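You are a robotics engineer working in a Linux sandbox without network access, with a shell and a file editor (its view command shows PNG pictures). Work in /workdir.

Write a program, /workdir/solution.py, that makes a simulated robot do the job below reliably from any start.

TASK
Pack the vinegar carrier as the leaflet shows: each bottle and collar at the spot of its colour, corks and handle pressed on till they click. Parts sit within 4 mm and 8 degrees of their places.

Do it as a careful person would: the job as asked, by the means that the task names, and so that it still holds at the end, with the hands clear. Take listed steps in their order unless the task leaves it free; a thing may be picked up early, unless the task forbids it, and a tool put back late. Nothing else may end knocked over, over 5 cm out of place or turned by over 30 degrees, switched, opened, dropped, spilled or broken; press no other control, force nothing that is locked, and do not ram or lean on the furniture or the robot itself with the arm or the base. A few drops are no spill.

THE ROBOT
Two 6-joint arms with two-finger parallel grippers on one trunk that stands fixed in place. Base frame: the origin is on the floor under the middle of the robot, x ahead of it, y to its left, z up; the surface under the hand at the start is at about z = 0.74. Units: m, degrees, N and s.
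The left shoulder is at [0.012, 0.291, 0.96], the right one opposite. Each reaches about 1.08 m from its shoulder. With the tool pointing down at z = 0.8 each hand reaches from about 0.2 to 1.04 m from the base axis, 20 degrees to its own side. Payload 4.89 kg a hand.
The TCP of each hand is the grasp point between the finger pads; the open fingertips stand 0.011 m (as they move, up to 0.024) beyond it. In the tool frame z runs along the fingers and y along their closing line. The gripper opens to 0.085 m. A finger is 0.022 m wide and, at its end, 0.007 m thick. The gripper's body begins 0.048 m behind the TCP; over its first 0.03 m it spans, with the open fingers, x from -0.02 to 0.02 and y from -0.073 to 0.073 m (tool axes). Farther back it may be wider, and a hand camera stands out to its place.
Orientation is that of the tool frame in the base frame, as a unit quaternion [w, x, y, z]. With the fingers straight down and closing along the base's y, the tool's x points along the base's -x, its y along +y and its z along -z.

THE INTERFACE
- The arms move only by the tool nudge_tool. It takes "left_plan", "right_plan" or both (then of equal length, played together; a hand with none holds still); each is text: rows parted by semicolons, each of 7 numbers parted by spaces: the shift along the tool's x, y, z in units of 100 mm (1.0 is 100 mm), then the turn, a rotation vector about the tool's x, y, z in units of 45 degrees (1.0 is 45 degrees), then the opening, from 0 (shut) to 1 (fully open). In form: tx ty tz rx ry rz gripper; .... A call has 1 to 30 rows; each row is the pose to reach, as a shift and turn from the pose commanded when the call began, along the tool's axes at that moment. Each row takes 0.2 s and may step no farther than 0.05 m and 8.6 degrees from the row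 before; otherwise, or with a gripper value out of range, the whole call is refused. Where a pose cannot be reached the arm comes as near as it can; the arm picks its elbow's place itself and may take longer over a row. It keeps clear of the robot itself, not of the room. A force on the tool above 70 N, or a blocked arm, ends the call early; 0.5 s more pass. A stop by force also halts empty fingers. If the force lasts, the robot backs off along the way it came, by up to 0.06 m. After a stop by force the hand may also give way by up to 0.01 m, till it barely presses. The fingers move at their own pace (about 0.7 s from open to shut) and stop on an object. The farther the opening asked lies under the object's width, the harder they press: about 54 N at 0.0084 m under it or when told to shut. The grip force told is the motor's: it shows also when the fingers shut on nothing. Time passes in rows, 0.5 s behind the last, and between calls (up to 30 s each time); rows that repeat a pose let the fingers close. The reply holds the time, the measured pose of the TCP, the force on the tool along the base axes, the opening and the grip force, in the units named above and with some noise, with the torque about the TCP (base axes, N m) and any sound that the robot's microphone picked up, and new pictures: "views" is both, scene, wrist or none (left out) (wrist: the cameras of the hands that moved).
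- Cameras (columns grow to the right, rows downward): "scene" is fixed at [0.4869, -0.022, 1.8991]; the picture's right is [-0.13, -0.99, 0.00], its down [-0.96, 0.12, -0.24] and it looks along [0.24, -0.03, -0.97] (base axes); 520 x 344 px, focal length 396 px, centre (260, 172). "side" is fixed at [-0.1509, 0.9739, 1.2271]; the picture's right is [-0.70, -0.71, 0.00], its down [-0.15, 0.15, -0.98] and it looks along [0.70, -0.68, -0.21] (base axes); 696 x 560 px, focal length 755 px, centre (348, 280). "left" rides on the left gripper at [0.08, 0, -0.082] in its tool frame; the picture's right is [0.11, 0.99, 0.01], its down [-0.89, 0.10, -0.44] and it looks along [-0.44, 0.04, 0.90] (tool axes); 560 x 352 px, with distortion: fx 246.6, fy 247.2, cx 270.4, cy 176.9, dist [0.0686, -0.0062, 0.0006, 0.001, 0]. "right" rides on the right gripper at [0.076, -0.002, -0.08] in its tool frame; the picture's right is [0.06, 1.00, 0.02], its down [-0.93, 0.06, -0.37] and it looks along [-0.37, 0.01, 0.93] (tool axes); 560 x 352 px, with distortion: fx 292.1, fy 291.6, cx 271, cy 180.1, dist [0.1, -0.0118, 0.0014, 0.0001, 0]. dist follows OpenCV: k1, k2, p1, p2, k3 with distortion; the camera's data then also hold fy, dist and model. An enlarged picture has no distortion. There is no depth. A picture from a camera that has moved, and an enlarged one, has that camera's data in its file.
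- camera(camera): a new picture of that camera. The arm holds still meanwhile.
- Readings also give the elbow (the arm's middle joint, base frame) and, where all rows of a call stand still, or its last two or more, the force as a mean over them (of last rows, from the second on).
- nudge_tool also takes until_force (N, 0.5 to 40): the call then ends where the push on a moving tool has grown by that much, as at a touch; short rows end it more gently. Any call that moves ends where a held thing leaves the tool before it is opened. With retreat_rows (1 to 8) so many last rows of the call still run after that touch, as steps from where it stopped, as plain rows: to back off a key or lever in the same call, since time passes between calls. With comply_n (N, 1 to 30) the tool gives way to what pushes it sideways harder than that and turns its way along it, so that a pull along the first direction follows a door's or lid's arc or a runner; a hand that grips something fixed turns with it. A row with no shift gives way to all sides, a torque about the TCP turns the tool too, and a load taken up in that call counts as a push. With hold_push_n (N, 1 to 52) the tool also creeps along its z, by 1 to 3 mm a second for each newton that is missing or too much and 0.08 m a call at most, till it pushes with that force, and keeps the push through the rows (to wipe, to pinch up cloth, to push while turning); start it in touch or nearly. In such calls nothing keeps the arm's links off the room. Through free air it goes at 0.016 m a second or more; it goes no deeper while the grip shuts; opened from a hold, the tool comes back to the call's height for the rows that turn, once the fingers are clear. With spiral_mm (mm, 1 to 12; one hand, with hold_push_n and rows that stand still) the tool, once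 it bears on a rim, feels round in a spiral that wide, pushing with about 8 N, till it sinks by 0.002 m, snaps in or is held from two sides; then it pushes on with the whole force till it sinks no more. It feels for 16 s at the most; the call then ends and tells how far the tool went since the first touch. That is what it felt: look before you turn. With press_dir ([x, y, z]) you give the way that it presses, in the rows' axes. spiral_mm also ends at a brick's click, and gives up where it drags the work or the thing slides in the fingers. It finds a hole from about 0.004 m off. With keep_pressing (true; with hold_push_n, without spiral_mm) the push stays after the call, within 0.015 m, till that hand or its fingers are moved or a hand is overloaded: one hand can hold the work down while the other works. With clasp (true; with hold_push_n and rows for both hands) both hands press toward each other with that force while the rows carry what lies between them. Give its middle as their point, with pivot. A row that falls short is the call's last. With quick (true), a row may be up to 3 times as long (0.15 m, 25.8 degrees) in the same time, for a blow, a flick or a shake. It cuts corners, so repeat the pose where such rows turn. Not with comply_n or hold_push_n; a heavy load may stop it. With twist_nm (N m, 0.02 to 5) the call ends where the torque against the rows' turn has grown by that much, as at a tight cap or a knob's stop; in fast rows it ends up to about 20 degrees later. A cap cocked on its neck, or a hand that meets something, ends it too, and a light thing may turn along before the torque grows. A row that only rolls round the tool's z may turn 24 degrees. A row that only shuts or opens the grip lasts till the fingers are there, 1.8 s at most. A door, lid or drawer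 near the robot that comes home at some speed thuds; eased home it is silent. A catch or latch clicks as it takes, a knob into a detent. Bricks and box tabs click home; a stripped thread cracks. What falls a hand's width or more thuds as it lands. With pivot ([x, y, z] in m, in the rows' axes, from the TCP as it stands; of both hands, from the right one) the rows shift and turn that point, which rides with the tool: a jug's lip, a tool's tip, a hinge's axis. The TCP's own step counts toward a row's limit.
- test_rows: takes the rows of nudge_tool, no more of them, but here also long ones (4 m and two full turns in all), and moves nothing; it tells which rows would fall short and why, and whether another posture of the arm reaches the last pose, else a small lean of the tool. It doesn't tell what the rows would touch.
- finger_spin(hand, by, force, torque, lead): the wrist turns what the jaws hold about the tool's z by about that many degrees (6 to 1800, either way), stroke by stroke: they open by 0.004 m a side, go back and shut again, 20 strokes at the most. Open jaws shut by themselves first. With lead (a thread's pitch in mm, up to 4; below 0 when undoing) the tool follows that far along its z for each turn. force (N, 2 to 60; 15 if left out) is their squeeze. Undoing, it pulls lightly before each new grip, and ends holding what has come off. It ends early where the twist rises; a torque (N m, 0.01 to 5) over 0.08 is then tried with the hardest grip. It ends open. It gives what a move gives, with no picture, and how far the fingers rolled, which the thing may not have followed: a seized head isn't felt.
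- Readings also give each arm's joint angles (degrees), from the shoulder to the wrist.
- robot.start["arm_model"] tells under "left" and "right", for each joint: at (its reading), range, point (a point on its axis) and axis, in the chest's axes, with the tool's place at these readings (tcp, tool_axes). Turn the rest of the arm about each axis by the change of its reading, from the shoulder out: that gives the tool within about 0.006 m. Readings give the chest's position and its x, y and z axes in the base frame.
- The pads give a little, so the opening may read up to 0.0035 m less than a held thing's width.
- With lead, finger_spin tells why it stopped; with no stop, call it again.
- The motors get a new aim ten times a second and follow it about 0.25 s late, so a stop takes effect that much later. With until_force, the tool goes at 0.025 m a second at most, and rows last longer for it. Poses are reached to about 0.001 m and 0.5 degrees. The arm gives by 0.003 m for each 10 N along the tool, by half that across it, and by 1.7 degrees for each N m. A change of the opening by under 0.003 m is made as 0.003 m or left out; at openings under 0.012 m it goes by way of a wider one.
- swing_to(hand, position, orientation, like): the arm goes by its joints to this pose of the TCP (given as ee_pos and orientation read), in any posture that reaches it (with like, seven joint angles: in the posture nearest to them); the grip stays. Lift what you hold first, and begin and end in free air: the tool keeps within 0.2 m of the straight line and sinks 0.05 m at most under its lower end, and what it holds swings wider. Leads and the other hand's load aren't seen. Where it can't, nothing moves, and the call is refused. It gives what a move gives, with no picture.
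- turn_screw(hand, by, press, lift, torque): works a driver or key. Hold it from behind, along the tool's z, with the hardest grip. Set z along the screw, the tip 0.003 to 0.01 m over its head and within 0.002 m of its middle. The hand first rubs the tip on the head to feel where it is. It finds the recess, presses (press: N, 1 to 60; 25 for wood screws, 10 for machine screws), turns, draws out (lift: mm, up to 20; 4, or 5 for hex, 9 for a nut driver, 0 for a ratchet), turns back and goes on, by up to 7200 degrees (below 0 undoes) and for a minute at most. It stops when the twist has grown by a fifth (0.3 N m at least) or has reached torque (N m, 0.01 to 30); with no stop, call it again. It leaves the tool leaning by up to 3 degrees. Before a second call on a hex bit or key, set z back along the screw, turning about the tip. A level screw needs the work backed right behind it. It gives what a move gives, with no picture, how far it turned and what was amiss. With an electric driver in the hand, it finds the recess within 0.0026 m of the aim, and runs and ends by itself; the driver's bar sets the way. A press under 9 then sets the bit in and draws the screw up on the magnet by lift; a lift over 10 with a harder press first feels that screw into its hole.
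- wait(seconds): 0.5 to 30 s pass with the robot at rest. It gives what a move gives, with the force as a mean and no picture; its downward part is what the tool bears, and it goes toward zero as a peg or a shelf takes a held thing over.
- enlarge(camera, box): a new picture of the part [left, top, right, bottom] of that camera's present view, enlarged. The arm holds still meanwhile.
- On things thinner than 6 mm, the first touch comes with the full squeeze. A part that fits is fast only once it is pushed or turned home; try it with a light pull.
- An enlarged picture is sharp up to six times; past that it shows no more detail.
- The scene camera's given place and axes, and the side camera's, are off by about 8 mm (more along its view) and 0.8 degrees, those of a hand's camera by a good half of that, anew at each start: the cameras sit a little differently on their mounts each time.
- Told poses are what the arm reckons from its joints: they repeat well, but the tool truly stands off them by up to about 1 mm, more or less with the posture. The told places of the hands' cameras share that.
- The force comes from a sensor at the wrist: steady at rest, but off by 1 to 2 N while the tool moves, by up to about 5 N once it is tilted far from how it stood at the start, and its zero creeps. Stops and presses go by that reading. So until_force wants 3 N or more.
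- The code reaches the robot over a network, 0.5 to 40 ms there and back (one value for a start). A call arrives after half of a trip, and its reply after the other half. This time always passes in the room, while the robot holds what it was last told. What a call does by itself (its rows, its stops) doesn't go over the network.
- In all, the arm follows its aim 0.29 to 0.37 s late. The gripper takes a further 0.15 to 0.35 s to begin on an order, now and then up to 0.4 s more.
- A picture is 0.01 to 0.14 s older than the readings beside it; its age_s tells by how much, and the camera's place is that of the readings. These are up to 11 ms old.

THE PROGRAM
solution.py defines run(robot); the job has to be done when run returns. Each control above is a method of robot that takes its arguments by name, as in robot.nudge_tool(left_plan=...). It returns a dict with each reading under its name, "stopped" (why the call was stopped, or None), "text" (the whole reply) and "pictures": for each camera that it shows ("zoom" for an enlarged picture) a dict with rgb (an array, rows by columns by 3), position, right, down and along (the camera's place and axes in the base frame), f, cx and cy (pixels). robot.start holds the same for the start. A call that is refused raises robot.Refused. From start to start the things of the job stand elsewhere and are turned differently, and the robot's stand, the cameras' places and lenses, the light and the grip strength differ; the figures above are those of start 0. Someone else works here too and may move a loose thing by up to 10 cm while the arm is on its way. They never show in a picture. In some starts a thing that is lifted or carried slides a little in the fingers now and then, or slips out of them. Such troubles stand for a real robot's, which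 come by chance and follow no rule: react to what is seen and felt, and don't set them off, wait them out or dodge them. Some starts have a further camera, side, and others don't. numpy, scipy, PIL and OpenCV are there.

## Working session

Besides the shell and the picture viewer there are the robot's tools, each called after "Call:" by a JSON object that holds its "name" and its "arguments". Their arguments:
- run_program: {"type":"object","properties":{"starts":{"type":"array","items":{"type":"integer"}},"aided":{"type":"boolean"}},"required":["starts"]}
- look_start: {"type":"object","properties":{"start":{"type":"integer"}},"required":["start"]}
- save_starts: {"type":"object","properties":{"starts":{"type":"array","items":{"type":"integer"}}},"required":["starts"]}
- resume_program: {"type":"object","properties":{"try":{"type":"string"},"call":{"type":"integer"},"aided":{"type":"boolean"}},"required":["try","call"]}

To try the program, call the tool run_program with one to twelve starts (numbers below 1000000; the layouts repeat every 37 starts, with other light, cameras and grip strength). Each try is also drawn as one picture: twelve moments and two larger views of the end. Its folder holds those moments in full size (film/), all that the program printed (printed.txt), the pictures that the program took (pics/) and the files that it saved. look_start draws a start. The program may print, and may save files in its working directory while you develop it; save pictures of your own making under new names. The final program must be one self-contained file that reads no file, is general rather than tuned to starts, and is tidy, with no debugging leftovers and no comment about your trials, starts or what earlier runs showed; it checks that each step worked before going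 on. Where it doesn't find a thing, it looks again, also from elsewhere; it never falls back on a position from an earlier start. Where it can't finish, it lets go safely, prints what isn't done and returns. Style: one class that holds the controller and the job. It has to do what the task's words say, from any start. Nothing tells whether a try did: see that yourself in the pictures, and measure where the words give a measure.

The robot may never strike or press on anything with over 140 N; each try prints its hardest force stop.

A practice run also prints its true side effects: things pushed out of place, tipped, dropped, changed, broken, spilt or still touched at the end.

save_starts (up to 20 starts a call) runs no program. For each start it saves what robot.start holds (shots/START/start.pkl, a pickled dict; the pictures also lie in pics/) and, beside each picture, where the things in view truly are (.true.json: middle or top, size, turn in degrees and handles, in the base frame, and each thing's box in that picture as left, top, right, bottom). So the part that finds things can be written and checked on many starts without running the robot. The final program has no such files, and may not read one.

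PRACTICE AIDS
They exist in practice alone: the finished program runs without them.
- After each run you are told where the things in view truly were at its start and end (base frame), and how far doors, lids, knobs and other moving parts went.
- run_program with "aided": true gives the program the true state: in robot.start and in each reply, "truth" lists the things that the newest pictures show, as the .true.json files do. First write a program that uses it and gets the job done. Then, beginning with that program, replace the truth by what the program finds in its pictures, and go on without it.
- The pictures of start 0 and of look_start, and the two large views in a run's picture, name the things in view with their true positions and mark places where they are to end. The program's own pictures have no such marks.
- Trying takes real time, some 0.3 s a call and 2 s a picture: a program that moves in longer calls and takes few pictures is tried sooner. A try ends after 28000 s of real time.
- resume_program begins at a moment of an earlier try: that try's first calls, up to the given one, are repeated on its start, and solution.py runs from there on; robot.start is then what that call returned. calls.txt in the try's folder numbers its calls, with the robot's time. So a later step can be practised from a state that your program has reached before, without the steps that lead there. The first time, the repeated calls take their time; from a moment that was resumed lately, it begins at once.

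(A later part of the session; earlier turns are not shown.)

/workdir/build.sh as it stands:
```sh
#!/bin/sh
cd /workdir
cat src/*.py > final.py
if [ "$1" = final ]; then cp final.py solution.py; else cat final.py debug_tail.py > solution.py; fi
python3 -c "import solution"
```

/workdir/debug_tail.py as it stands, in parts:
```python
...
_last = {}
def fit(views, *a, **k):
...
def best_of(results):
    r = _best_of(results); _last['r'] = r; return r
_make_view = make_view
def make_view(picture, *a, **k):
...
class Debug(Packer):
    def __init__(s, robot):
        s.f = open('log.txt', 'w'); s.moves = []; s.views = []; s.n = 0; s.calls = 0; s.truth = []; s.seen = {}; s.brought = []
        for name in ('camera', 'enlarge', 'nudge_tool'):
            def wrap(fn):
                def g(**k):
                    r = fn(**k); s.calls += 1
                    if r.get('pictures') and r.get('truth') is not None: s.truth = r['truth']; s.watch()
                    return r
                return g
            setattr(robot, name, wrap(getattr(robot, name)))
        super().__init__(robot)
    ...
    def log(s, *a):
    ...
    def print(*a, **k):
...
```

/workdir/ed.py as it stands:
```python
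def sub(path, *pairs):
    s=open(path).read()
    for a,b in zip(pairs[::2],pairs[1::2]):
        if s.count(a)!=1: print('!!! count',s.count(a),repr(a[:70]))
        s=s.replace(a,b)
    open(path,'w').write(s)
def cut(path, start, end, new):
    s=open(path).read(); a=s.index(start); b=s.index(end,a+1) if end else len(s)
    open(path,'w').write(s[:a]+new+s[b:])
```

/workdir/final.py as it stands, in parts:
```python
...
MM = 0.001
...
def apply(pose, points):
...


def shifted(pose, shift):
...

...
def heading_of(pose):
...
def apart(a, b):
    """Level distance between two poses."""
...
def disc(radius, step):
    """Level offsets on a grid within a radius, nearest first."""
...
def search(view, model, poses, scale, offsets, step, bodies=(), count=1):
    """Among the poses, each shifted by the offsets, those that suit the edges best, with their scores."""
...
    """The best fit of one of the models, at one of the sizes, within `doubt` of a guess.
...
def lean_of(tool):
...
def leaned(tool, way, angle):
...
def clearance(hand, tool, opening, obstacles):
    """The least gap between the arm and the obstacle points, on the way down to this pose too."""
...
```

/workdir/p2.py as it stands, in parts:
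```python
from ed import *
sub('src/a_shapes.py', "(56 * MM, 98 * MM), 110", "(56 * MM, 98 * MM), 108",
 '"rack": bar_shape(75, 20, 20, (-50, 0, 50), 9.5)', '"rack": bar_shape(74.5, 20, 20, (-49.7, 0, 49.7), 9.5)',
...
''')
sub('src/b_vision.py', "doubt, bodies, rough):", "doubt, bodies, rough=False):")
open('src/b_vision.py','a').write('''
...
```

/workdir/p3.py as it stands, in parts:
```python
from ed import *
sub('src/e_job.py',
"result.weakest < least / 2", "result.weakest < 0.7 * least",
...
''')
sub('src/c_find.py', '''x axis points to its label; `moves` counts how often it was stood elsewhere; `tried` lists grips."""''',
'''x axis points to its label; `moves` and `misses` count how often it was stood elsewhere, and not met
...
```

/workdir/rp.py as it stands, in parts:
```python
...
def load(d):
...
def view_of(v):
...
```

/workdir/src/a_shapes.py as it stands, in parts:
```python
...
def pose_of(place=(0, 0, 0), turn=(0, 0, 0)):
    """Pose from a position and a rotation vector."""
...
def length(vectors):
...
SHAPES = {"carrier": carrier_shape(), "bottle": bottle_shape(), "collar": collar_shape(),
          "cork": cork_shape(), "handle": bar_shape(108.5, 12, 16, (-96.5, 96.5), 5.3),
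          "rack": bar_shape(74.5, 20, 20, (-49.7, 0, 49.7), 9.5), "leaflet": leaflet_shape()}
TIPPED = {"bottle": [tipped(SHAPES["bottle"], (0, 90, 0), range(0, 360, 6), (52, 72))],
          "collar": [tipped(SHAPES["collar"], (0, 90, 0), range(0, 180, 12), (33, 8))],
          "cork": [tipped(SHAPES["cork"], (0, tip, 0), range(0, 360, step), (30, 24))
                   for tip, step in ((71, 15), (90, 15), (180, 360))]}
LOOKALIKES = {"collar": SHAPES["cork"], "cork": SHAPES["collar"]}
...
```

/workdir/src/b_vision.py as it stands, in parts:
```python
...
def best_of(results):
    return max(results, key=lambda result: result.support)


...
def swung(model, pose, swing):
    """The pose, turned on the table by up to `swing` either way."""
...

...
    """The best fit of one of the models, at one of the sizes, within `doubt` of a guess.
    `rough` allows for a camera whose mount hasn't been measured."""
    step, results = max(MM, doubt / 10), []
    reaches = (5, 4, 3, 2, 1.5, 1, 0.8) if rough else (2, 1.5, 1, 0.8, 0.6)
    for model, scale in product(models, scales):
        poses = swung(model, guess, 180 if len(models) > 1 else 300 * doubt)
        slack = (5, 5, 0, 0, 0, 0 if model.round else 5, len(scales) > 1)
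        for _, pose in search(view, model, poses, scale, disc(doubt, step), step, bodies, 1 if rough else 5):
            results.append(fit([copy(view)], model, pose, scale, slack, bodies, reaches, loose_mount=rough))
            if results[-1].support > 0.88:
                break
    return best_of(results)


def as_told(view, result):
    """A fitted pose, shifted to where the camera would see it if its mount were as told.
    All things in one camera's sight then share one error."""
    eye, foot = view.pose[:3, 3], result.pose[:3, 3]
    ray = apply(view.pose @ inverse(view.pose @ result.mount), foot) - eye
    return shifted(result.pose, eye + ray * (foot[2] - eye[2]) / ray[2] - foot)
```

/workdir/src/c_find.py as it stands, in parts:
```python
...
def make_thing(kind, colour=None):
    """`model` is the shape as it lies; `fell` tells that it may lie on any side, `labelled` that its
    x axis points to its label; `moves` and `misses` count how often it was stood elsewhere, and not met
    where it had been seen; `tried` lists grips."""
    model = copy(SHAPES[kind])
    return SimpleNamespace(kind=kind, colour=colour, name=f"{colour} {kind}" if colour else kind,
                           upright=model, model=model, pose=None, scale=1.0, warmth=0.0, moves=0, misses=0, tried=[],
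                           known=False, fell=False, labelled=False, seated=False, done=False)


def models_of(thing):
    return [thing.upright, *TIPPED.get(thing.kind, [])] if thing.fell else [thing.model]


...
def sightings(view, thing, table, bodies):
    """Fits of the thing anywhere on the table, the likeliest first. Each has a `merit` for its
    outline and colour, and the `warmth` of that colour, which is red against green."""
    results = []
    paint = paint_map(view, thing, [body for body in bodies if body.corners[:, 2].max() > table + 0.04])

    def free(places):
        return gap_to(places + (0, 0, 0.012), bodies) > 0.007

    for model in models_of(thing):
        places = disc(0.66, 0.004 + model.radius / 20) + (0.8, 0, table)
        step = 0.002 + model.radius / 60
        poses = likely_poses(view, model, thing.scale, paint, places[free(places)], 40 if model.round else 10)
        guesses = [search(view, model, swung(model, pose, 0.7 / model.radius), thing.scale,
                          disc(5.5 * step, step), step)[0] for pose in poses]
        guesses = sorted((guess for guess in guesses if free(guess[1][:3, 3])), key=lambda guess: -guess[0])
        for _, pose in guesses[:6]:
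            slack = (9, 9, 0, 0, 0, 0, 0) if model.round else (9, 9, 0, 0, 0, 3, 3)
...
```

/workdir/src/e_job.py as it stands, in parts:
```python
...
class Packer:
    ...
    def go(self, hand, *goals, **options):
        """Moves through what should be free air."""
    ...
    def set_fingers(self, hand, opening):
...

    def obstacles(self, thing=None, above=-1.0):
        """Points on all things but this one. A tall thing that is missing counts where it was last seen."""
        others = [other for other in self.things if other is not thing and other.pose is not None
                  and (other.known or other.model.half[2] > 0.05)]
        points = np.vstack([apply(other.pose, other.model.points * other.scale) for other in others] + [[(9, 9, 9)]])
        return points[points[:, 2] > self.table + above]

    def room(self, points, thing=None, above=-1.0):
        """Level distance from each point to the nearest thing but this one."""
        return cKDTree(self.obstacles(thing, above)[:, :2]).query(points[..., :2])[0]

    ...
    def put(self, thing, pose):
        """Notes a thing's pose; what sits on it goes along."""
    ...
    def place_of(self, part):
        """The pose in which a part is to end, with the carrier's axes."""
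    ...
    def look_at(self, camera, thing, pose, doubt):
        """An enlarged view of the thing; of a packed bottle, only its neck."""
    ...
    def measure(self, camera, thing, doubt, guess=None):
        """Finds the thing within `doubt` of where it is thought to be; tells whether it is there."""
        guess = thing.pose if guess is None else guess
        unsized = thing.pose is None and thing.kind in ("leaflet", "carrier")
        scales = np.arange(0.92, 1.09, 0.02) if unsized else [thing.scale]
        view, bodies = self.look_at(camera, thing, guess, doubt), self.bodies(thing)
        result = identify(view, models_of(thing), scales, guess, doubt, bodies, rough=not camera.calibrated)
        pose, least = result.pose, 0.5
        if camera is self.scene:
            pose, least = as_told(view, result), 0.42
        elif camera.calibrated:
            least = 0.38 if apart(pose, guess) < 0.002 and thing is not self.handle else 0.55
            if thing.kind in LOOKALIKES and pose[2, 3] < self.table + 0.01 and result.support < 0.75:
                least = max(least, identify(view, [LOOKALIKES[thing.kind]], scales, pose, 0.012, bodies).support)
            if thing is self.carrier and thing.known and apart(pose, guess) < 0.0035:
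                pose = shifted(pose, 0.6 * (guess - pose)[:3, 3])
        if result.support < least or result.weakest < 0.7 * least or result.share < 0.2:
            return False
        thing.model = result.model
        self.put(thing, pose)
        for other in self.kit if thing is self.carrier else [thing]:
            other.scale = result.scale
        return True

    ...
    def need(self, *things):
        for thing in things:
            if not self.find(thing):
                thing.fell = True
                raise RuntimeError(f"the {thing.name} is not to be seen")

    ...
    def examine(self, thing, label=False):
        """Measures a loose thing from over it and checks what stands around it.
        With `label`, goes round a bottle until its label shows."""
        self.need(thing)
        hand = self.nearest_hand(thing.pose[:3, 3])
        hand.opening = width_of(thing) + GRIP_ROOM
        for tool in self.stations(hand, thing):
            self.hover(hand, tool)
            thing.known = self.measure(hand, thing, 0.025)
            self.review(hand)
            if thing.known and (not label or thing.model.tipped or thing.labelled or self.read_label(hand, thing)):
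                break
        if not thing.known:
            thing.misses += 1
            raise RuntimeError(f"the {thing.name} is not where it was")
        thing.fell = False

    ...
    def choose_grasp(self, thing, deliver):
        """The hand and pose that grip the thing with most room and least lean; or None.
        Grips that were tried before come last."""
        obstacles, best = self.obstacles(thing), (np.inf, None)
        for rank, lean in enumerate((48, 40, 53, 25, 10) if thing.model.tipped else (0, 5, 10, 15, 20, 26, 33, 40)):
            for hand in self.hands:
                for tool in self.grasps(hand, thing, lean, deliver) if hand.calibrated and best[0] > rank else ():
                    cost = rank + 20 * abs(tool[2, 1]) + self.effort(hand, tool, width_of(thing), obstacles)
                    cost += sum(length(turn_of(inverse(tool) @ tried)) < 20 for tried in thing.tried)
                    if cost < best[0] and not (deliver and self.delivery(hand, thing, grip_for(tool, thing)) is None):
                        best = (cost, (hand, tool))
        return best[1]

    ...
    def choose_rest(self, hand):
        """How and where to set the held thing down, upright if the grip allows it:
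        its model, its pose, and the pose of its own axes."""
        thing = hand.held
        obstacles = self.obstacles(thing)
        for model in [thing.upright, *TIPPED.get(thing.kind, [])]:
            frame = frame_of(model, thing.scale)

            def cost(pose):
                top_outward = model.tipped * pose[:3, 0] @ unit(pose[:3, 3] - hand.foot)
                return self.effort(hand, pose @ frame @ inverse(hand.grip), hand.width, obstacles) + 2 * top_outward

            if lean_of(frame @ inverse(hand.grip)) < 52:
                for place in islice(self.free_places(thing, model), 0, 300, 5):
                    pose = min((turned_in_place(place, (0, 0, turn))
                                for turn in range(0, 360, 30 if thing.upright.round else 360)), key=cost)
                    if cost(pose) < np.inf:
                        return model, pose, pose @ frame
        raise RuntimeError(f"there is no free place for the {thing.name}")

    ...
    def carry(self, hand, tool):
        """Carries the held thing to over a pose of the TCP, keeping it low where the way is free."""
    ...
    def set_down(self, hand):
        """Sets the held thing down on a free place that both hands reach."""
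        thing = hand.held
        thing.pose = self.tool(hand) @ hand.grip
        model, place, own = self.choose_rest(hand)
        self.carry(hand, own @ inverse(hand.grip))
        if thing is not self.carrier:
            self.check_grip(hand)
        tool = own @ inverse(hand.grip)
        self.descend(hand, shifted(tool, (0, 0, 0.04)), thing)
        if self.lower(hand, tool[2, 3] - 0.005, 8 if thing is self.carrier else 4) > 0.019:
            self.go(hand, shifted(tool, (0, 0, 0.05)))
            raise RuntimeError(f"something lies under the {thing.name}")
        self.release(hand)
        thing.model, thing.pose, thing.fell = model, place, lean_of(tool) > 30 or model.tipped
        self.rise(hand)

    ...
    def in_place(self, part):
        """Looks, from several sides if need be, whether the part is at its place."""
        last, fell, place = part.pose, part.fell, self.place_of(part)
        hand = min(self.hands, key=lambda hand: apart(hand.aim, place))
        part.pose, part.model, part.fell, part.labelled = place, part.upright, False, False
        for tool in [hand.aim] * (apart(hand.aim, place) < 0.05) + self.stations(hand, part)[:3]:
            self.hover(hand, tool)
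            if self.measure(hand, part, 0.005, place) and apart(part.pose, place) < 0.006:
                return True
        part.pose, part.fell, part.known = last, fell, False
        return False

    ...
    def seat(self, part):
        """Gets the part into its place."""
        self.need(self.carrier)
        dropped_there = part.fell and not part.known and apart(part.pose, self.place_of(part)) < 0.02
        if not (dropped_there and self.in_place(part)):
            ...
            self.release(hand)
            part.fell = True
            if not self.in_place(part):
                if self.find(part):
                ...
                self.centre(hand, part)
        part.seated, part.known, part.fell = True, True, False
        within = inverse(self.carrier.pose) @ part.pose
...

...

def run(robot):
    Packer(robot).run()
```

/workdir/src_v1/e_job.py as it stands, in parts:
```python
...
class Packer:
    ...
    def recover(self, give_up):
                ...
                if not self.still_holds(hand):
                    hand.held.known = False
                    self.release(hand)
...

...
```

```bash
cd /workdir && grep -n '== pack cork' runs/019_start45/log.txt | head -8; grep -v ' move ' runs/019_start45/log.txt | awk '$1>=330' | tr -s ' ' | cut -d' ' -f1,3- | cut -c1-140 | head -60; grep 'cork' runs/019_start41/log.txt | grep measure | tr -s ' ' | tail -9 | cut -c1-130
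```

```text
236:247 346.0 == pack cork
245:254 355.6 == pack cork
265:277 377.3 == pack cork
303:317 425.0 == pack cork
338:352 476.1 == pack cork
363:384 523.4 == pack cork
383:405 546.2 == pack cork
468:485 635.7 == pack cork
332 took cork sup 0.85/0.81 sh 0.97 [ 1.2 -0.3 23.1] d [ 0. -0.4 0.2] raw [0. 0. 0.] 0.0 err [ 0.6 0.5 -0.1] tilt 0
336 grip cork sup 0.83/0.79 sh 0.97 [ 1.2 -0.3 23.1] d [0. 0. 0.] raw [ 0.1 -0.1 0.6] 0.5 err [ 0.4 1. -0.3] tilt 0
337 measure right green bottle True sup 0.94/0.90 sh 0.92 [529. 36.2 741.5] d [ 0.5 -0.1] err [ 0. 0.2 -0.7] tilt 0
339 grip cork sup 0.82/0.76 sh 1.00 [ 1.2 -0.3 23.1] d [0. 0. 0.] raw [-0.1 0. 0.6] 0.3 err [0.9 1.1 0.4] tilt 0
340 measure right green bottle True sup 0.94/0.89 sh 0.87 [528.9 36.4 741.5] d [-0.2 0.2] err [-0.1 0.4 -0.7] tilt 0
347 measure right cork True sup 1.00/1.00 sh 0.99 [528.5 37.1 908. ] d [-0.4 0.8] err [ 0.5 1.1 -2.1] tilt 0
352 == pack cork
356 measure scene cork False sup 0.30/0.26 sh 1.00 [593.8 212. 733. ] d [ 2.6 -3.4] err [-1.2 -7. 1.9] tilt 68
370 measure left cork False sup 0.37/0.30 sh 1.00 [593.5 221.8 733. ] d [ 3. -0.2] err [-1.5 2.8 1.9] tilt 68
373 measure left cork True sup 0.47/0.44 sh 1.00 [587.1 224.1 733. ] d [ 1.4 -5.2] err [-7.9 5.1 1.9] tilt 68
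375 measure left cork False sup 0.44/0.37 sh 1.00 [590.5 224.9 733. ] d [ 4.6 -4.4] err [-4.5 5.9 1.9] tilt 68
377 measure left cork True sup 0.45/0.39 sh 1.00 [590.5 225.2 733. ] d [ 5.9 -1.9] err [-4.5 6.2 1.9] tilt 68
380 measure left cork True sup 0.36/0.31 sh 1.00 [589.2 225.3 733. ] d [ 4.5 -1.9] err [-5.8 6.3 1.9] tilt 68
384 !! Trying again: the fingers missed the cork
384 == pack cork
387 ** moved cork stopper [600. 213. 746.] by 8 tilt 68
387 measure left cork False sup 0.31/0.24 sh 1.00 [600.4 216.2 733. ] d [17.1 -9.7] err [0.4 3.2 1.9] tilt 68
389 measure left cork False sup 0.32/0.24 sh 1.00 [601.1 215.8 733. ] d [ 6.2 -3.8] err [1.1 2.8 1.9] tilt 68
391 measure left cork False sup 0.35/0.27 sh 1.00 [599.7 209.8 733. ] d [ 16.4 -16.1] err [-0.3 -3.2 1.9] tilt 68
393 measure left cork False sup 0.31/0.21 sh 1.00 [601.6 210.5 733. ] d [8.3 0.5] err [ 1.6 -2.5 1.9] tilt 68
395 measure left cork False sup 0.32/0.30 sh 1.00 [592.8 208.8 733. ] d [ 9.5 -17.2] err [-7.2 -4.2 1.9] tilt 68
397 measure left cork False sup 0.33/0.31 sh 1.00 [593.1 209. 733. ] d [-14.7 -0.2] err [-6.9 -4. 1.9] tilt 68
400 measure left cork False sup 0.36/0.30 sh 1.00 [597.1 220.1 733. ] d [13.7 -5.9] err [-2.9 7.1 1.9] tilt 68
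402 measure left cork True sup 0.40/0.27 sh 1.00 [597.1 221.6 733. ] d [-2.1 -4.1] err [-2.9 8.6 1.9] tilt 68
405 measure left cork False sup 0.40/0.35 sh 1.00 [598.6 218.2 733. ] d [-0.1 -7.5] err [-1.4 5.2 1.9] tilt 68
405 !! Trying again: the cork has moved
405 == pack cork
408 measure left cork False sup 0.33/0.29 sh 1.00 [599.3 217.5 733. ] d [ 0.6 -8.2] err [-0.7 4.5 1.9] tilt 68
410 measure left cork True sup 0.36/0.29 sh 1.00 [602.1 215.2 733. ] d [ 6.6 -4.8] err [2.1 2.2 1.9] tilt 68
413 measure left cork True sup 0.40/0.40 sh 1.00 [600.2 219.8 733. ] d [ 5.2 -1.5] err [0.2 6.8 1.9] tilt 68
417 took cork sup 0.43/0.38 sh 0.84 [-0.8 1.7 23.4] d [-1.1 1.7 0.1] raw [0. 0. 0.] -0.0 err [-1.2 12. 1.9] tilt 68
421 ** moved cork stopper [ 531. -41. 1008.] by 76 tilt 68
421 grip cork sup 0.49/0.44 sh 0.85 [-0.8 1.7 23.4] d [0. 0. 0.] raw [ 0.2 -0.3 -0.1] 1.3 err [ 1.2 12.5 1.6] tilt 68
422 measure left yellow bottle True sup 0.91/0.86 sh 0.93 [532.4 -28.7 741.5] d [ 0. -0.1] err [ 0.4 0.3 -0.7] tilt 0
424 ** moved cork stopper [531. -41. 973.] by 35 tilt 68
424 grip cork sup 0.44/0.39 sh 0.89 [-0.8 1.7 23.4] d [0. 0. 0.] raw [-0.2 -0.4 -0.1] -0.2 err [ 1.3 12.1 1.9] tilt 68
425 measure left yellow bottle True sup 0.93/0.91 sh 0.87 [532.1 -29.2 741.5] d [-0.3 -0.5] err [ 0.1 -0.2 -0.7] tilt 0
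428 ** moved cork stopper [530. -41. 936.] by 37 tilt 68
428 grip cork sup 0.44/0.37 sh 0.72 [-0.8 1.7 23.4] d [0. 0. 0.] raw [-0.1 -0.3 -0.1] 0.3 err [ 2.2 12.1 1.7] tilt 68
432 grip cork sup 0.46/0.43 sh 0.70 [-0.8 1.7 23.4] d [0. 0. 0.] raw [ 0.2 -0.1 -0. ] 1.3 err [ 1.9 12.2 1.9] tilt 68
436 grip cork sup 0.51/0.47 sh 0.70 [-0.8 1.7 23.4] d [0. 0. 0.] raw [ 0. -0.1 0.2] 0.5 err [ 1.3 12. 1.8] tilt 68
440 grip cork sup 0.48/0.45 sh 0.72 [-0.8 1.7 23.4] d [0. 0. 0.] raw [-0.2 -0.3 -0. ] -0.1 err [ 2.2 11.7 2.1] tilt 68
444 grip cork sup 0.47/0.38 sh 0.71 [-0.8 1.7 23.4] d [0. 0. 0.] raw [-0.5 -0. 0.2] -1.5 err [ 2. 11.6 1.4] tilt 68
448 grip cork sup 0.44/0.42 sh 0.75 [-0.8 1.7 23.4] d [0. 0. 0.] raw [ 0.4 -0.4 -0.1] 1.9 err [ 2.2 11.4 1.2] tilt 68
452 grip cork sup 0.46/0.44 sh 0.75 [-0.1 1.3 23.4] d [ 0.7 -0.3 0.1] raw [ 0.7 -0.3 0. ] 3.3 err [ 1.8 12.2 1.5] tilt 68
456 grip cork sup 0.41/0.38 sh 0.75 [-0.1 1.3 23.4] d [0. 0. 0.] raw [ 0.9 -0.3 0. ] 3.4 err [ 1.4 12.8 1. ] tilt 71
460 grip cork sup 0.42/0.36 sh 0.77 [-0.1 1.3 23.4] d [0. 0. 0.] raw [ 1.3 -0.3 -0. ] 4.3 err [ 1.4 13. 1.4] tilt 71
464 grip cork sup 0.49/0.47 sh 0.72 [-0.7 1.4 23.4] d [-0.6 0. -0. ] raw [ 0.1 -0.3 0. ] 0.8 err [ 1.3 11.6 0.6] tilt 71
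468 grip cork sup 0.47/0.44 sh 0.76 [-0.7 1.4 23.4] d [0. 0. 0.] raw [ 0.1 -0.5 0. ] 0.3 err [ 1.8 11.5 1.8] tilt 68
472 grip cork sup 0.53/0.50 sh 0.82 [-0.7 1.4 23.4] d [0. 0. 0.] raw [ 0.6 -0.4 0.1] 3.1 err [ 1.7 11.8 1.7] tilt 68
476 grip cork sup 0.45/0.40 sh 0.77 [-0.7 1.4 23.4] d [0. 0. 0.] raw [ 0.1 -0.2 0.2] -0.7 err [ 1.8 11.8 1.7] tilt 68
476 !! Trying again: the cork does not go to its place
481 ** moved cork stopper [ 556. -169. 1008.] by 130 tilt 68
481 grip cork sup 0.48/0.47 sh 0.88 [-1.3 1.3 23.5] d [-0.6 -0.1 0.1] raw [-0.5 -0.4 0.2] -3.2 err [-9.1 6.7 1.5] tilt 68
485 == pack cork
488 ** moved cork stopper [ 554. -169. 746.] by 230 tilt 68
488 measure right cork False sup 0.38/0.30 sh 1.00 [ 550.2 -169.2 733. ] d [ 3.4 -7.1] err [-3.8 -0.2 1.9] tilt 68
490 measure right rack True sup 0.89/0.84 sh 1.00 [700. -68.2 733. ] d [ 0.2 -4.4] 
491 measure right cork False sup 0.33/0.28 sh 1.00 [ 549. -168. 733.] d [0.9 4.1] err [-5. 1. 1.9] tilt 68
492 measure right cork False sup 0.19/0.10 sh 1.00 [905.1 -48.5 733. ] d [-7.1 -2.8] err [351.1 120.5 1.9] tilt 68
241 327.1 measure right cork True sup 0.86/0.79 sh 1.00 [ 783.7 -177.6 743.3] d [ 1.7 -2.8] err [ 0.7 -1.6 -0.1] tilt 0
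245 330.4 measure right cork True sup 0.79/0.69 sh 1.00 [ 783.7 -176.9 743.3] d [-0. 0.8] err [ 0.7 -0.9 -0.1] tilt 0
264 352.9 measure right cork True sup 0.97/0.97 sh 0.96 [679.3 143.2 902.6] d [0.2 0.2] err [ 0.3 1.2 -0.8] tilt 0
273 369.1 measure left cork True sup 0.95/0.92 sh 1.00 [613.8 60.6 743.3] d [ 0.5 -1.9] err [ 0.8 -0.4 -0.1] tilt 0
277 380.6 measure left cork True sup 0.95/0.94 sh 1.00 [613.5 61.8 743.3] d [-0.3 1.2] err [ 0.5 0.8 -0.1] tilt 0
296 402.2 measure left cork True sup 0.96/0.93 sh 1.00 [696.2 85.5 902.6] d [ 0.1 -0.4] err [0.2 0.5 0.2] tilt 0
298 404.6 measure left cork True sup 0.87/0.77 sh 1.00 [924.3 171.4 743.3] d [2. 1.4] err [ 0.3 0.4 -0.1] tilt 0
302 408.0 measure left cork True sup 0.85/0.76 sh 1.00 [924.1 171.6 743.3] d [-0.3 0.2] err [ 0.1 0.6 -0.1] tilt 0
321 430.3 measure left cork True sup 0.99/0.98 sh 0.97 [713.5 27.4 902.6] d [ 0.6 -0.6] err [ 0.5 -0.6 -0.8] tilt 0
```

```bash
cd /workdir && grep -v ' move ' runs/019_start45/log.txt | grep -i 'cork\|carrier.*took\|bring\|took carrier' | awk '$1<300' | tr -s ' ' | cut -d' ' -f1,2,3- | cut -c1-150 | head -40; cd runs/019_start45; python3 ../../sheet.py /workdir/v/a.png 3 400 m373_cork.jpg m380_cork.jpg m413_cork.jpg m417_held_cork.jpg m488_cork.jpg m356_cork.jpg
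```

```text
 14 5.3 measure scene cork True sup 0.90/0.89 sh 1.00 [646.8 179.7 740. ] d [0.2 2.9] err [-4.2 -1.3 6.9] tilt 0
 15 5.3 measure scene cork True sup 0.94/0.92 sh 1.00 [619. 88.7 740. ] d [-0. 2.1] err [-4. -1.3 6.9] tilt 0
 16 5.3 measure scene cork True sup 0.77/0.73 sh 1.00 [823.3 239.5 740. ] d [0.6 4.7] err [-3.7 0.5 6.9] tilt 0
 35 47.0 == bring carrier
 42 56.5 took carrier sup 0.93/0.90 sh 0.64 [ 0.5 -102.5 89.1] d [0.4 1.2 0.8] raw [0. 0. 0.] -0.0 err [ 0.7 0.2 -0.1] tilt 0 yaw -0.3
219 310.5 measure right cork True sup 0.83/0.78 sh 1.00 [624. 90.7 733. ] d [0.7 0.6] err [ 1. 0.7 -0.1] tilt 0
247 346.0 == pack cork
250 352.1 measure left cork True sup 0.88/0.80 sh 1.00 [651.4 180.7 733. ] d [0.3 0.1] err [ 0.4 -0.3 -0.1] tilt 0
254 355.6 ** moved cork stopper [595. 219. 746.] by 68 tilt 66
254 355.6 measure left cork False sup 0.12/0.06 sh 1.00 [659.7 188.3 733. ] d [8.3 7.6] err [ 64.7 -30.7 1.9] tilt 66
254 355.6 !! Trying again: the cork has moved
254 355.6 == pack cork
257 358.9 measure left cork False sup 0.14/0.08 sh 1.00 [648. 156.1 733. ] d [ -3.5 -24.5] err [25. 66.1 -0.1] tilt 0
259 358.9 measure left cork False sup 0.38/0.24 sh 1.00 [590.6 224.5 733. ] d [0.9 1.1] err [-4.4 5.5 1.9] tilt 68
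261 362.4 measure left cork False sup 0.10/0.09 sh 1.00 [660.1 178.9 733. ] d [ 8.6 -1.8] err [ 65.1 -40.1 1.9] tilt 68
263 362.4 measure left cork False sup 0.29/0.23 sh 1.00 [592.6 220.3 733. ] d [-1.3 4.2] err [-2.4 1.3 1.9] tilt 68
265 365.9 measure left cork False sup 0.19/0.13 sh 0.95 [652.3 150.4 733. ] d [ 0.9 -30.3] err [29.3 60.4 -0.1] tilt 0
267 365.9 measure left cork True sup 0.94/0.92 sh 1.00 [623.1 90.4 733. ] d [-0.9 -0.3] err [ 0.1 0.4 -0.1] tilt 0
270 373.6 measure left cork False sup 0.16/0.09 sh 1.00 [625.4 164.7 733. ] d [-26. -16.] err [ 30.4 -54.3 1.9] tilt 68
272 373.6 measure left cork True sup 0.77/0.75 sh 1.00 [623. 91. 733.] d [-0.1 0.6] err [ 0. 1. -0.1] tilt 0
273 373.6 measure left cork False sup 0.28/0.25 sh 1.00 [603.3 221.4 733. ] d [-3.8 -4.1] err [8.3 2.4 1.9] tilt 68
275 377.3 measure left cork False sup 0.14/0.05 sh 1.00 [628.1 159.7 733. ] d [-23.3 -21. ] err [ 33.1 -59.3 1.9] tilt 68
277 377.3 measure left cork True sup 0.79/0.75 sh 1.00 [623.3 90.7 733. ] d [ 0.3 -0.3] err [ 0.3 0.7 -0.1] tilt 0
277 377.3 !! Trying again: the cork is not where it was
277 377.3 == pack cork
280 383.1 measure scene cork False sup 0.25/0.21 sh 1.00 [594.1 212.7 733. ] d [ 2.7 -2.8] err [-0.9 -6.3 1.9] tilt 68
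281 383.1 measure scene cork False sup 0.18/0.16 sh 1.00 [1193. 245.4 733. ] d [-0.1 -5.7] err [366. 6.4 -0.1] tilt 0
284 387.0 measure left cork True sup 0.77/0.68 sh 1.00 [826.3 239.4 733. ] d [-0.4 0.1] err [-0.7 0.4 -0.1] tilt 0
285 387.0 measure left cork True sup 0.86/0.80 sh 1.00 [622.7 90.5 733. ] d [-0.1 -0.6] err [-0.3 0.5 -0.1] tilt 0
286 387.0 measure left cork False sup 0.29/0.18 sh 1.00 [594.5 221.6 733. ] d [-7.9 0.5] err [-0.5 2.6 1.9] tilt 68
287 387.0 measure left cork False sup 0.23/0.08 sh 0.48 [1224.4 431.1 733. ] d [ 3.2 -6.7] err [397.4 192.1 -0.1] tilt 0
289 390.4 measure left cork True sup 0.89/0.82 sh 1.00 [826.8 239. 733. ] d [ 0.5 -0.4] err [-0.2 0. -0.1] tilt 0
293 394.4 measure left cork True sup 0.96/0.93 sh 1.00 [827.2 238.9 733. ] d [ 0.4 -0.1] err [ 0.2 -0.1 -0.1] tilt 0
297 399.4 took cork sup 0.75/0.68 sh 0.97 [ 0.8 -0.5 23. ] d [-0.1 -0.5 0. ] raw [0. 0. 0.] 0.0 err [ 0.2 -0.3 -0.1] tilt 0
```

View /workdir/v/a.png

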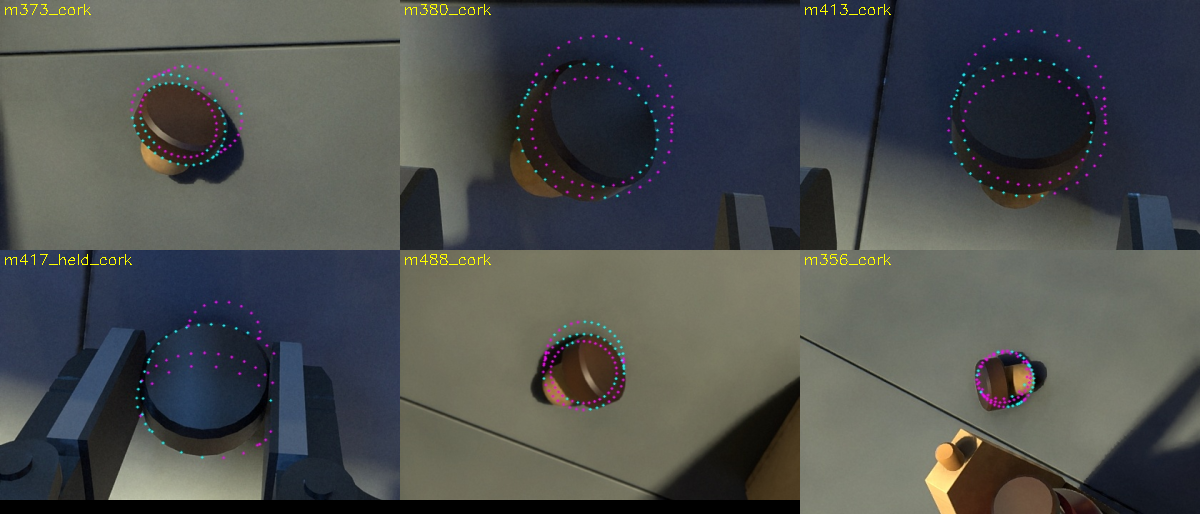

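```bash
cd /workdir && cat > p4.py <<'E'
from ed import *
sub('src/a_shapes.py', "((71, 15), (90, 15), (180, 360))", "((69, 15), (90, 15), (180, 360))")
E
python3 p4.py; ./build.sh; cat > q3.py <<'E'
from rp import *
import sys
for d in ['019_start45','018_start16','018_start38','018_start17','018_start10']:
    D=load(d); out=[]
    for l in D['L']:
        m=re.search(r'measure [lr]\w+ (cork) (True|False).*?\[(.*?)\].*err \[(.*?)\] tilt (\d+)',l)
        if m and length(np.array(m[4].split(),float))<15:
            v=D['V'][int(l.split()[0])]; p=pose_of(np.array(m[3].split(),float)/1000)
            if p[2,3]>0.77 or len(out)>27: continue
            view=view_of(v); s=v['things'][1][2]
            R=[identify(view,[k]*(1 if k.round else 2),[s],p,0.015,[]) for k in [SHAPES['cork'],*TIPPED['cork']]]
            out.append('T%s:'%m[5]+'/'.join('%d'%(r.support*100) for r in R))
    print(d[-7:],*out)
E
time python3 q3.py
```

```text
start45 T0:80/54/34/55 T0:89/49/30/61 T68:49/81/28/41 T68:31/72/43/31 T0:93/46/42/63 T0:77/59/41/57 T68:31/77/35/38 T0:78/54/39/62 T0:76/58/38/67 T0:86/43/25/65 T68:38/79/35/44 T0:87/48/28/70 T0:95/52/46/56 T0:78/47/34/62 T68:43/78/31/46 T0:90/55/41/51 T68:47/76/30/36 T68:51/85/39/41 T68:55/77/43/55 T68:55/78/42/53 T68:45/70/39/39 T68:37/68/34/31 T68:38/70/30/32 T68:40/77/47/33 T68:38/76/47/33 T68:32/80/36/45 T68:31/79/40/36 T68:47/78/36/43
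start16 T0:60/43/46/59 T0:87/47/34/66 T0:95/62/49/53 T0:86/45/29/66 T0:96/57/50/59 T0:87/44/28/69 T0:88/57/50/53
start38 T0:81/36/37/60 T0:81/59/40/61 T0:51/41/35/49 T0:57/42/41/45 T0:83/52/37/73 T0:95/52/43/52 T0:88/51/44/67 T0:89/49/46/43 T0:88/44/35/75 T0:93/57/55/52
start17 T0:77/48/49/66 T0:69/56/36/67 T0:90/44/36/62
start10 T0:73/47/46/65 T0:73/48/35/69 T0:77/48/32/63 T0:76/45/27/69 T0:80/40/26/68 T0:93/48/44/53 T0:78/43/29/67 T0:82/62/45/47 T0:77/43/25/70 T0:94/63/43/58
real	0m29.653s
user	0m29.626s
sys	0m0.171s
```

```bash
cd /workdir && cat > p5.py <<'E'
from ed import *
sub('src/c_find.py', '''def models_of(thing):
    return [thing.upright, *TIPPED.get(thing.kind, [])] if thing.fell else [thing.model]
''','''def ways_to_lie(thing):
    return [thing.upright, *TIPPED.get(thing.kind, [])]
''',
"    for model in models_of(thing):", "    for model in [thing.upright] if thing.pose is None and not thing.misses else ways_to_lie(thing):",
'''"""`model` is the shape as it lies; `fell` tells that it may lie on any side, `labelled` that its''',
'''"""`model` is the shape as it lies; `fell` tells that it slipped from the hand, `labelled` that its''')
cut('src/b_vision.py', "def identify(", "def as_told", '''def identify(view, models, scales, guess, doubt, bodies, rough=False):
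    """The best fit of one of the models, at one of the sizes, within `doubt` of a guess; a tipped
    model has to fit clearly better. `rough` allows for a camera whose mount hasn't been measured."""
    step, results = max(MM, doubt / 10), []
    reaches = (5, 4, 3, 2, 1.5, 1, 0.8) if rough else (2, 1.5, 1, 0.8, 0.6)
    for model, scale in product(models, scales):
        if model.tipped and results and best_of(results).support > 0.8:
            break
        poses = swung(model, guess, 180 if len(models) > 1 else 300 * doubt)
        slack = (5, 5, 0, 0, 0, 0 if model.round else 5, len(scales) > 1)
        for _, pose in search(view, model, poses, scale, disc(doubt, step), step, bodies, 1 if rough else 5):
            results.append(fit([copy(view)], model, pose, scale, slack, bodies, reaches, loose_mount=rough))
            if results[-1].support > 0.88:
                break
    return best_of(results)


''')
sub('src/b_vision.py', "key=lambda result: result.support)", "key=lambda result: result.support - 0.1 * result.model.tipped)")
cut('src/e_job.py', "    def obstacles(self", "    def room(self", '''    def obstacles(self, thing=None, above=-1.0, missing=True):
        """Points on all things but this one. Missing things may count where they were last seen."""
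        others = [other for other in self.things
                  if other is not thing and other.pose is not None and (missing or other.known)]
        points = np.vstack([apply(other.pose, other.model.points * other.scale) for other in others] + [[(9, 9, 9)]])
        return points[points[:, 2] > self.table + above]

''')
sub('src/e_job.py',
'''        """Finds the thing within `doubt` of where it is thought to be; tells whether it is there."""
''','''        """Finds the thing within `doubt` of where it is thought to be; tells whether it is there.
        If the doubt is great, so is that about which side it lies on."""
''',
'''        view, bodies = self.look_at(camera, thing, guess, doubt), self.bodies(thing)
        result = identify(view, models_of(thing), scales,''','''        models = ways_to_lie(thing) if doubt > 0.01 else [thing.model]
        view, bodies = self.look_at(camera, thing, guess, doubt), self.bodies(thing)
        result = identify(view, models, scales,''',
'''                thing.fell = True
                raise RuntimeError(f"the {thing.name} is not to be seen")''','''                thing.misses += 1
                raise RuntimeError(f"the {thing.name} is not to be seen")''',
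"obstacles, best = self.obstacles(thing), (np.inf, None)", "obstacles, best = self.obstacles(thing, missing=False), (np.inf, None)",
"for model in [thing.upright, *TIPPED.get(thing.kind, [])]:", "for model in ways_to_lie(thing):",
"thing.model, thing.pose, thing.fell = model, place, lean_of(tool) > 30 or model.tipped", "thing.model, thing.pose = model, place",
'''        last, fell, place = part.pose, part.fell, self.place_of(part)
''','''        last, place = part.pose, self.place_of(part)
''',
"part.pose, part.model, part.fell, part.labelled = place, part.upright, False, False", "part.pose, part.model, part.labelled = place, part.upright, False",
"part.pose, part.fell, part.known = last, fell, False", "part.pose, part.known = last, False",
'''            part.fell = True
            if not self.in_place''', '''            if not self.in_place''',
"part.seated, part.known, part.fell = True, True, False", "part.seated = part.known = True",
'''        thing.model = result.model
        self.put(thing, pose)''','''        thing.model, thing.labelled = result.model, thing.labelled and apart(pose, guess) < 0.005
        self.put(thing, pose)''')
sub('debug_tail.py', '''_make_view = make_view''', '''_identify = identify
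def identify(view, models, *a, **k):
    keep = dict(_last); r = _identify(view, models, *a, **k)
    if 'rough' not in k: _last.update(keep)
    return r
_make_view = make_view''',
'''def run(robot):
    global print''','''    def carry(s, hand, tool):
        t = hand.held
        if SABOTAGE and t.kind not in s.spoiled and t.kind != 'carrier':
            s.spoiled.append(t.kind); rng = np.random.default_rng(int(s.table * 1e6) + len(t.kind))
            tilt = {'bottle': rng.choice([0, 25, 30]), 'collar': rng.choice([20, 60, 75]), 'cork': rng.choice([0, 50, 75]), 'handle': 0}[t.kind]
            up = 0.03 if t.kind == 'bottle' else 0.05 if tilt < 70 else 0.07
            if t.kind in SABOTAGE and (tilt < 40 or clearance(hand, leaned(shifted(hand.aim, (0, 0, up)), heading_of(hand.aim) + 180, tilt), 0.05, s.obstacles(t, 0.04)) > 0.02):
                start = shifted(hand.aim, (0, 0, up)); s.go(hand, start, leaned(start, heading_of(start) + 180, tilt), pace=0.025)
                o = hand.opening; s.log('@@ drop', t.name, tilt); s.brought.append('drop-%s-%d' % (t.kind, tilt))
                hand.held = None; s.set_fingers(hand, 0.085); s.go(hand, shifted(hand.aim, (0, 0, 0.05)), shifted(start, (0, 0, 0.06))); s.set_fingers(hand, o); hand.held = t
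                raise RuntimeError('dropped')
        super().carry(hand, tool)
SABOTAGE = ('bottle', 'collar', 'cork', 'handle')
def run(robot):
    global print''', "s.brought = []", "s.brought = []; s.spoiled = []")
E
python3 p5.py; ./build.sh; grep -n "fell" src/*.py
```

```text
src/c_find.py:12:    """`model` is the shape as it lies; `fell` tells that it slipped from the hand, `labelled` that its
src/c_find.py:18:                           known=False, fell=False, labelled=False, seated=False, done=False)
src/e_job.py:315:        thing.fell = False
src/e_job.py:792:        dropped_there = part.fell and not part.known and apart(part.pose, self.place_of(part)) < 0.02
src/e_job.py:853:                    hand.held.known, hand.held.fell = False, True
```

```bash
cd /workdir && cat > p6.py <<'E'
from ed import *
sub('src/c_find.py', '''    """`model` is the shape as it lies; `fell` tells that it slipped from the hand, `labelled` that its
    x axis points to its label; `moves` and `misses` count how often it was stood elsewhere, and not met
    where it had been seen; `tried` lists grips."""''','''    """`model` is the shape as it lies; `labelled` tells that its x axis points to its label; `moves` and
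    `misses` count how often it was stood elsewhere and looked for in vain; `tried` lists grips."""''', " fell=False,", "")
sub('src/e_job.py', "        thing.fell = False\n", "", "part.fell and not part.known", "not part.known", "hand.held.known, hand.held.fell = False, True", "hand.held.known = False")
E
python3 p6.py; ./build.sh
```

```text
(no output)
```

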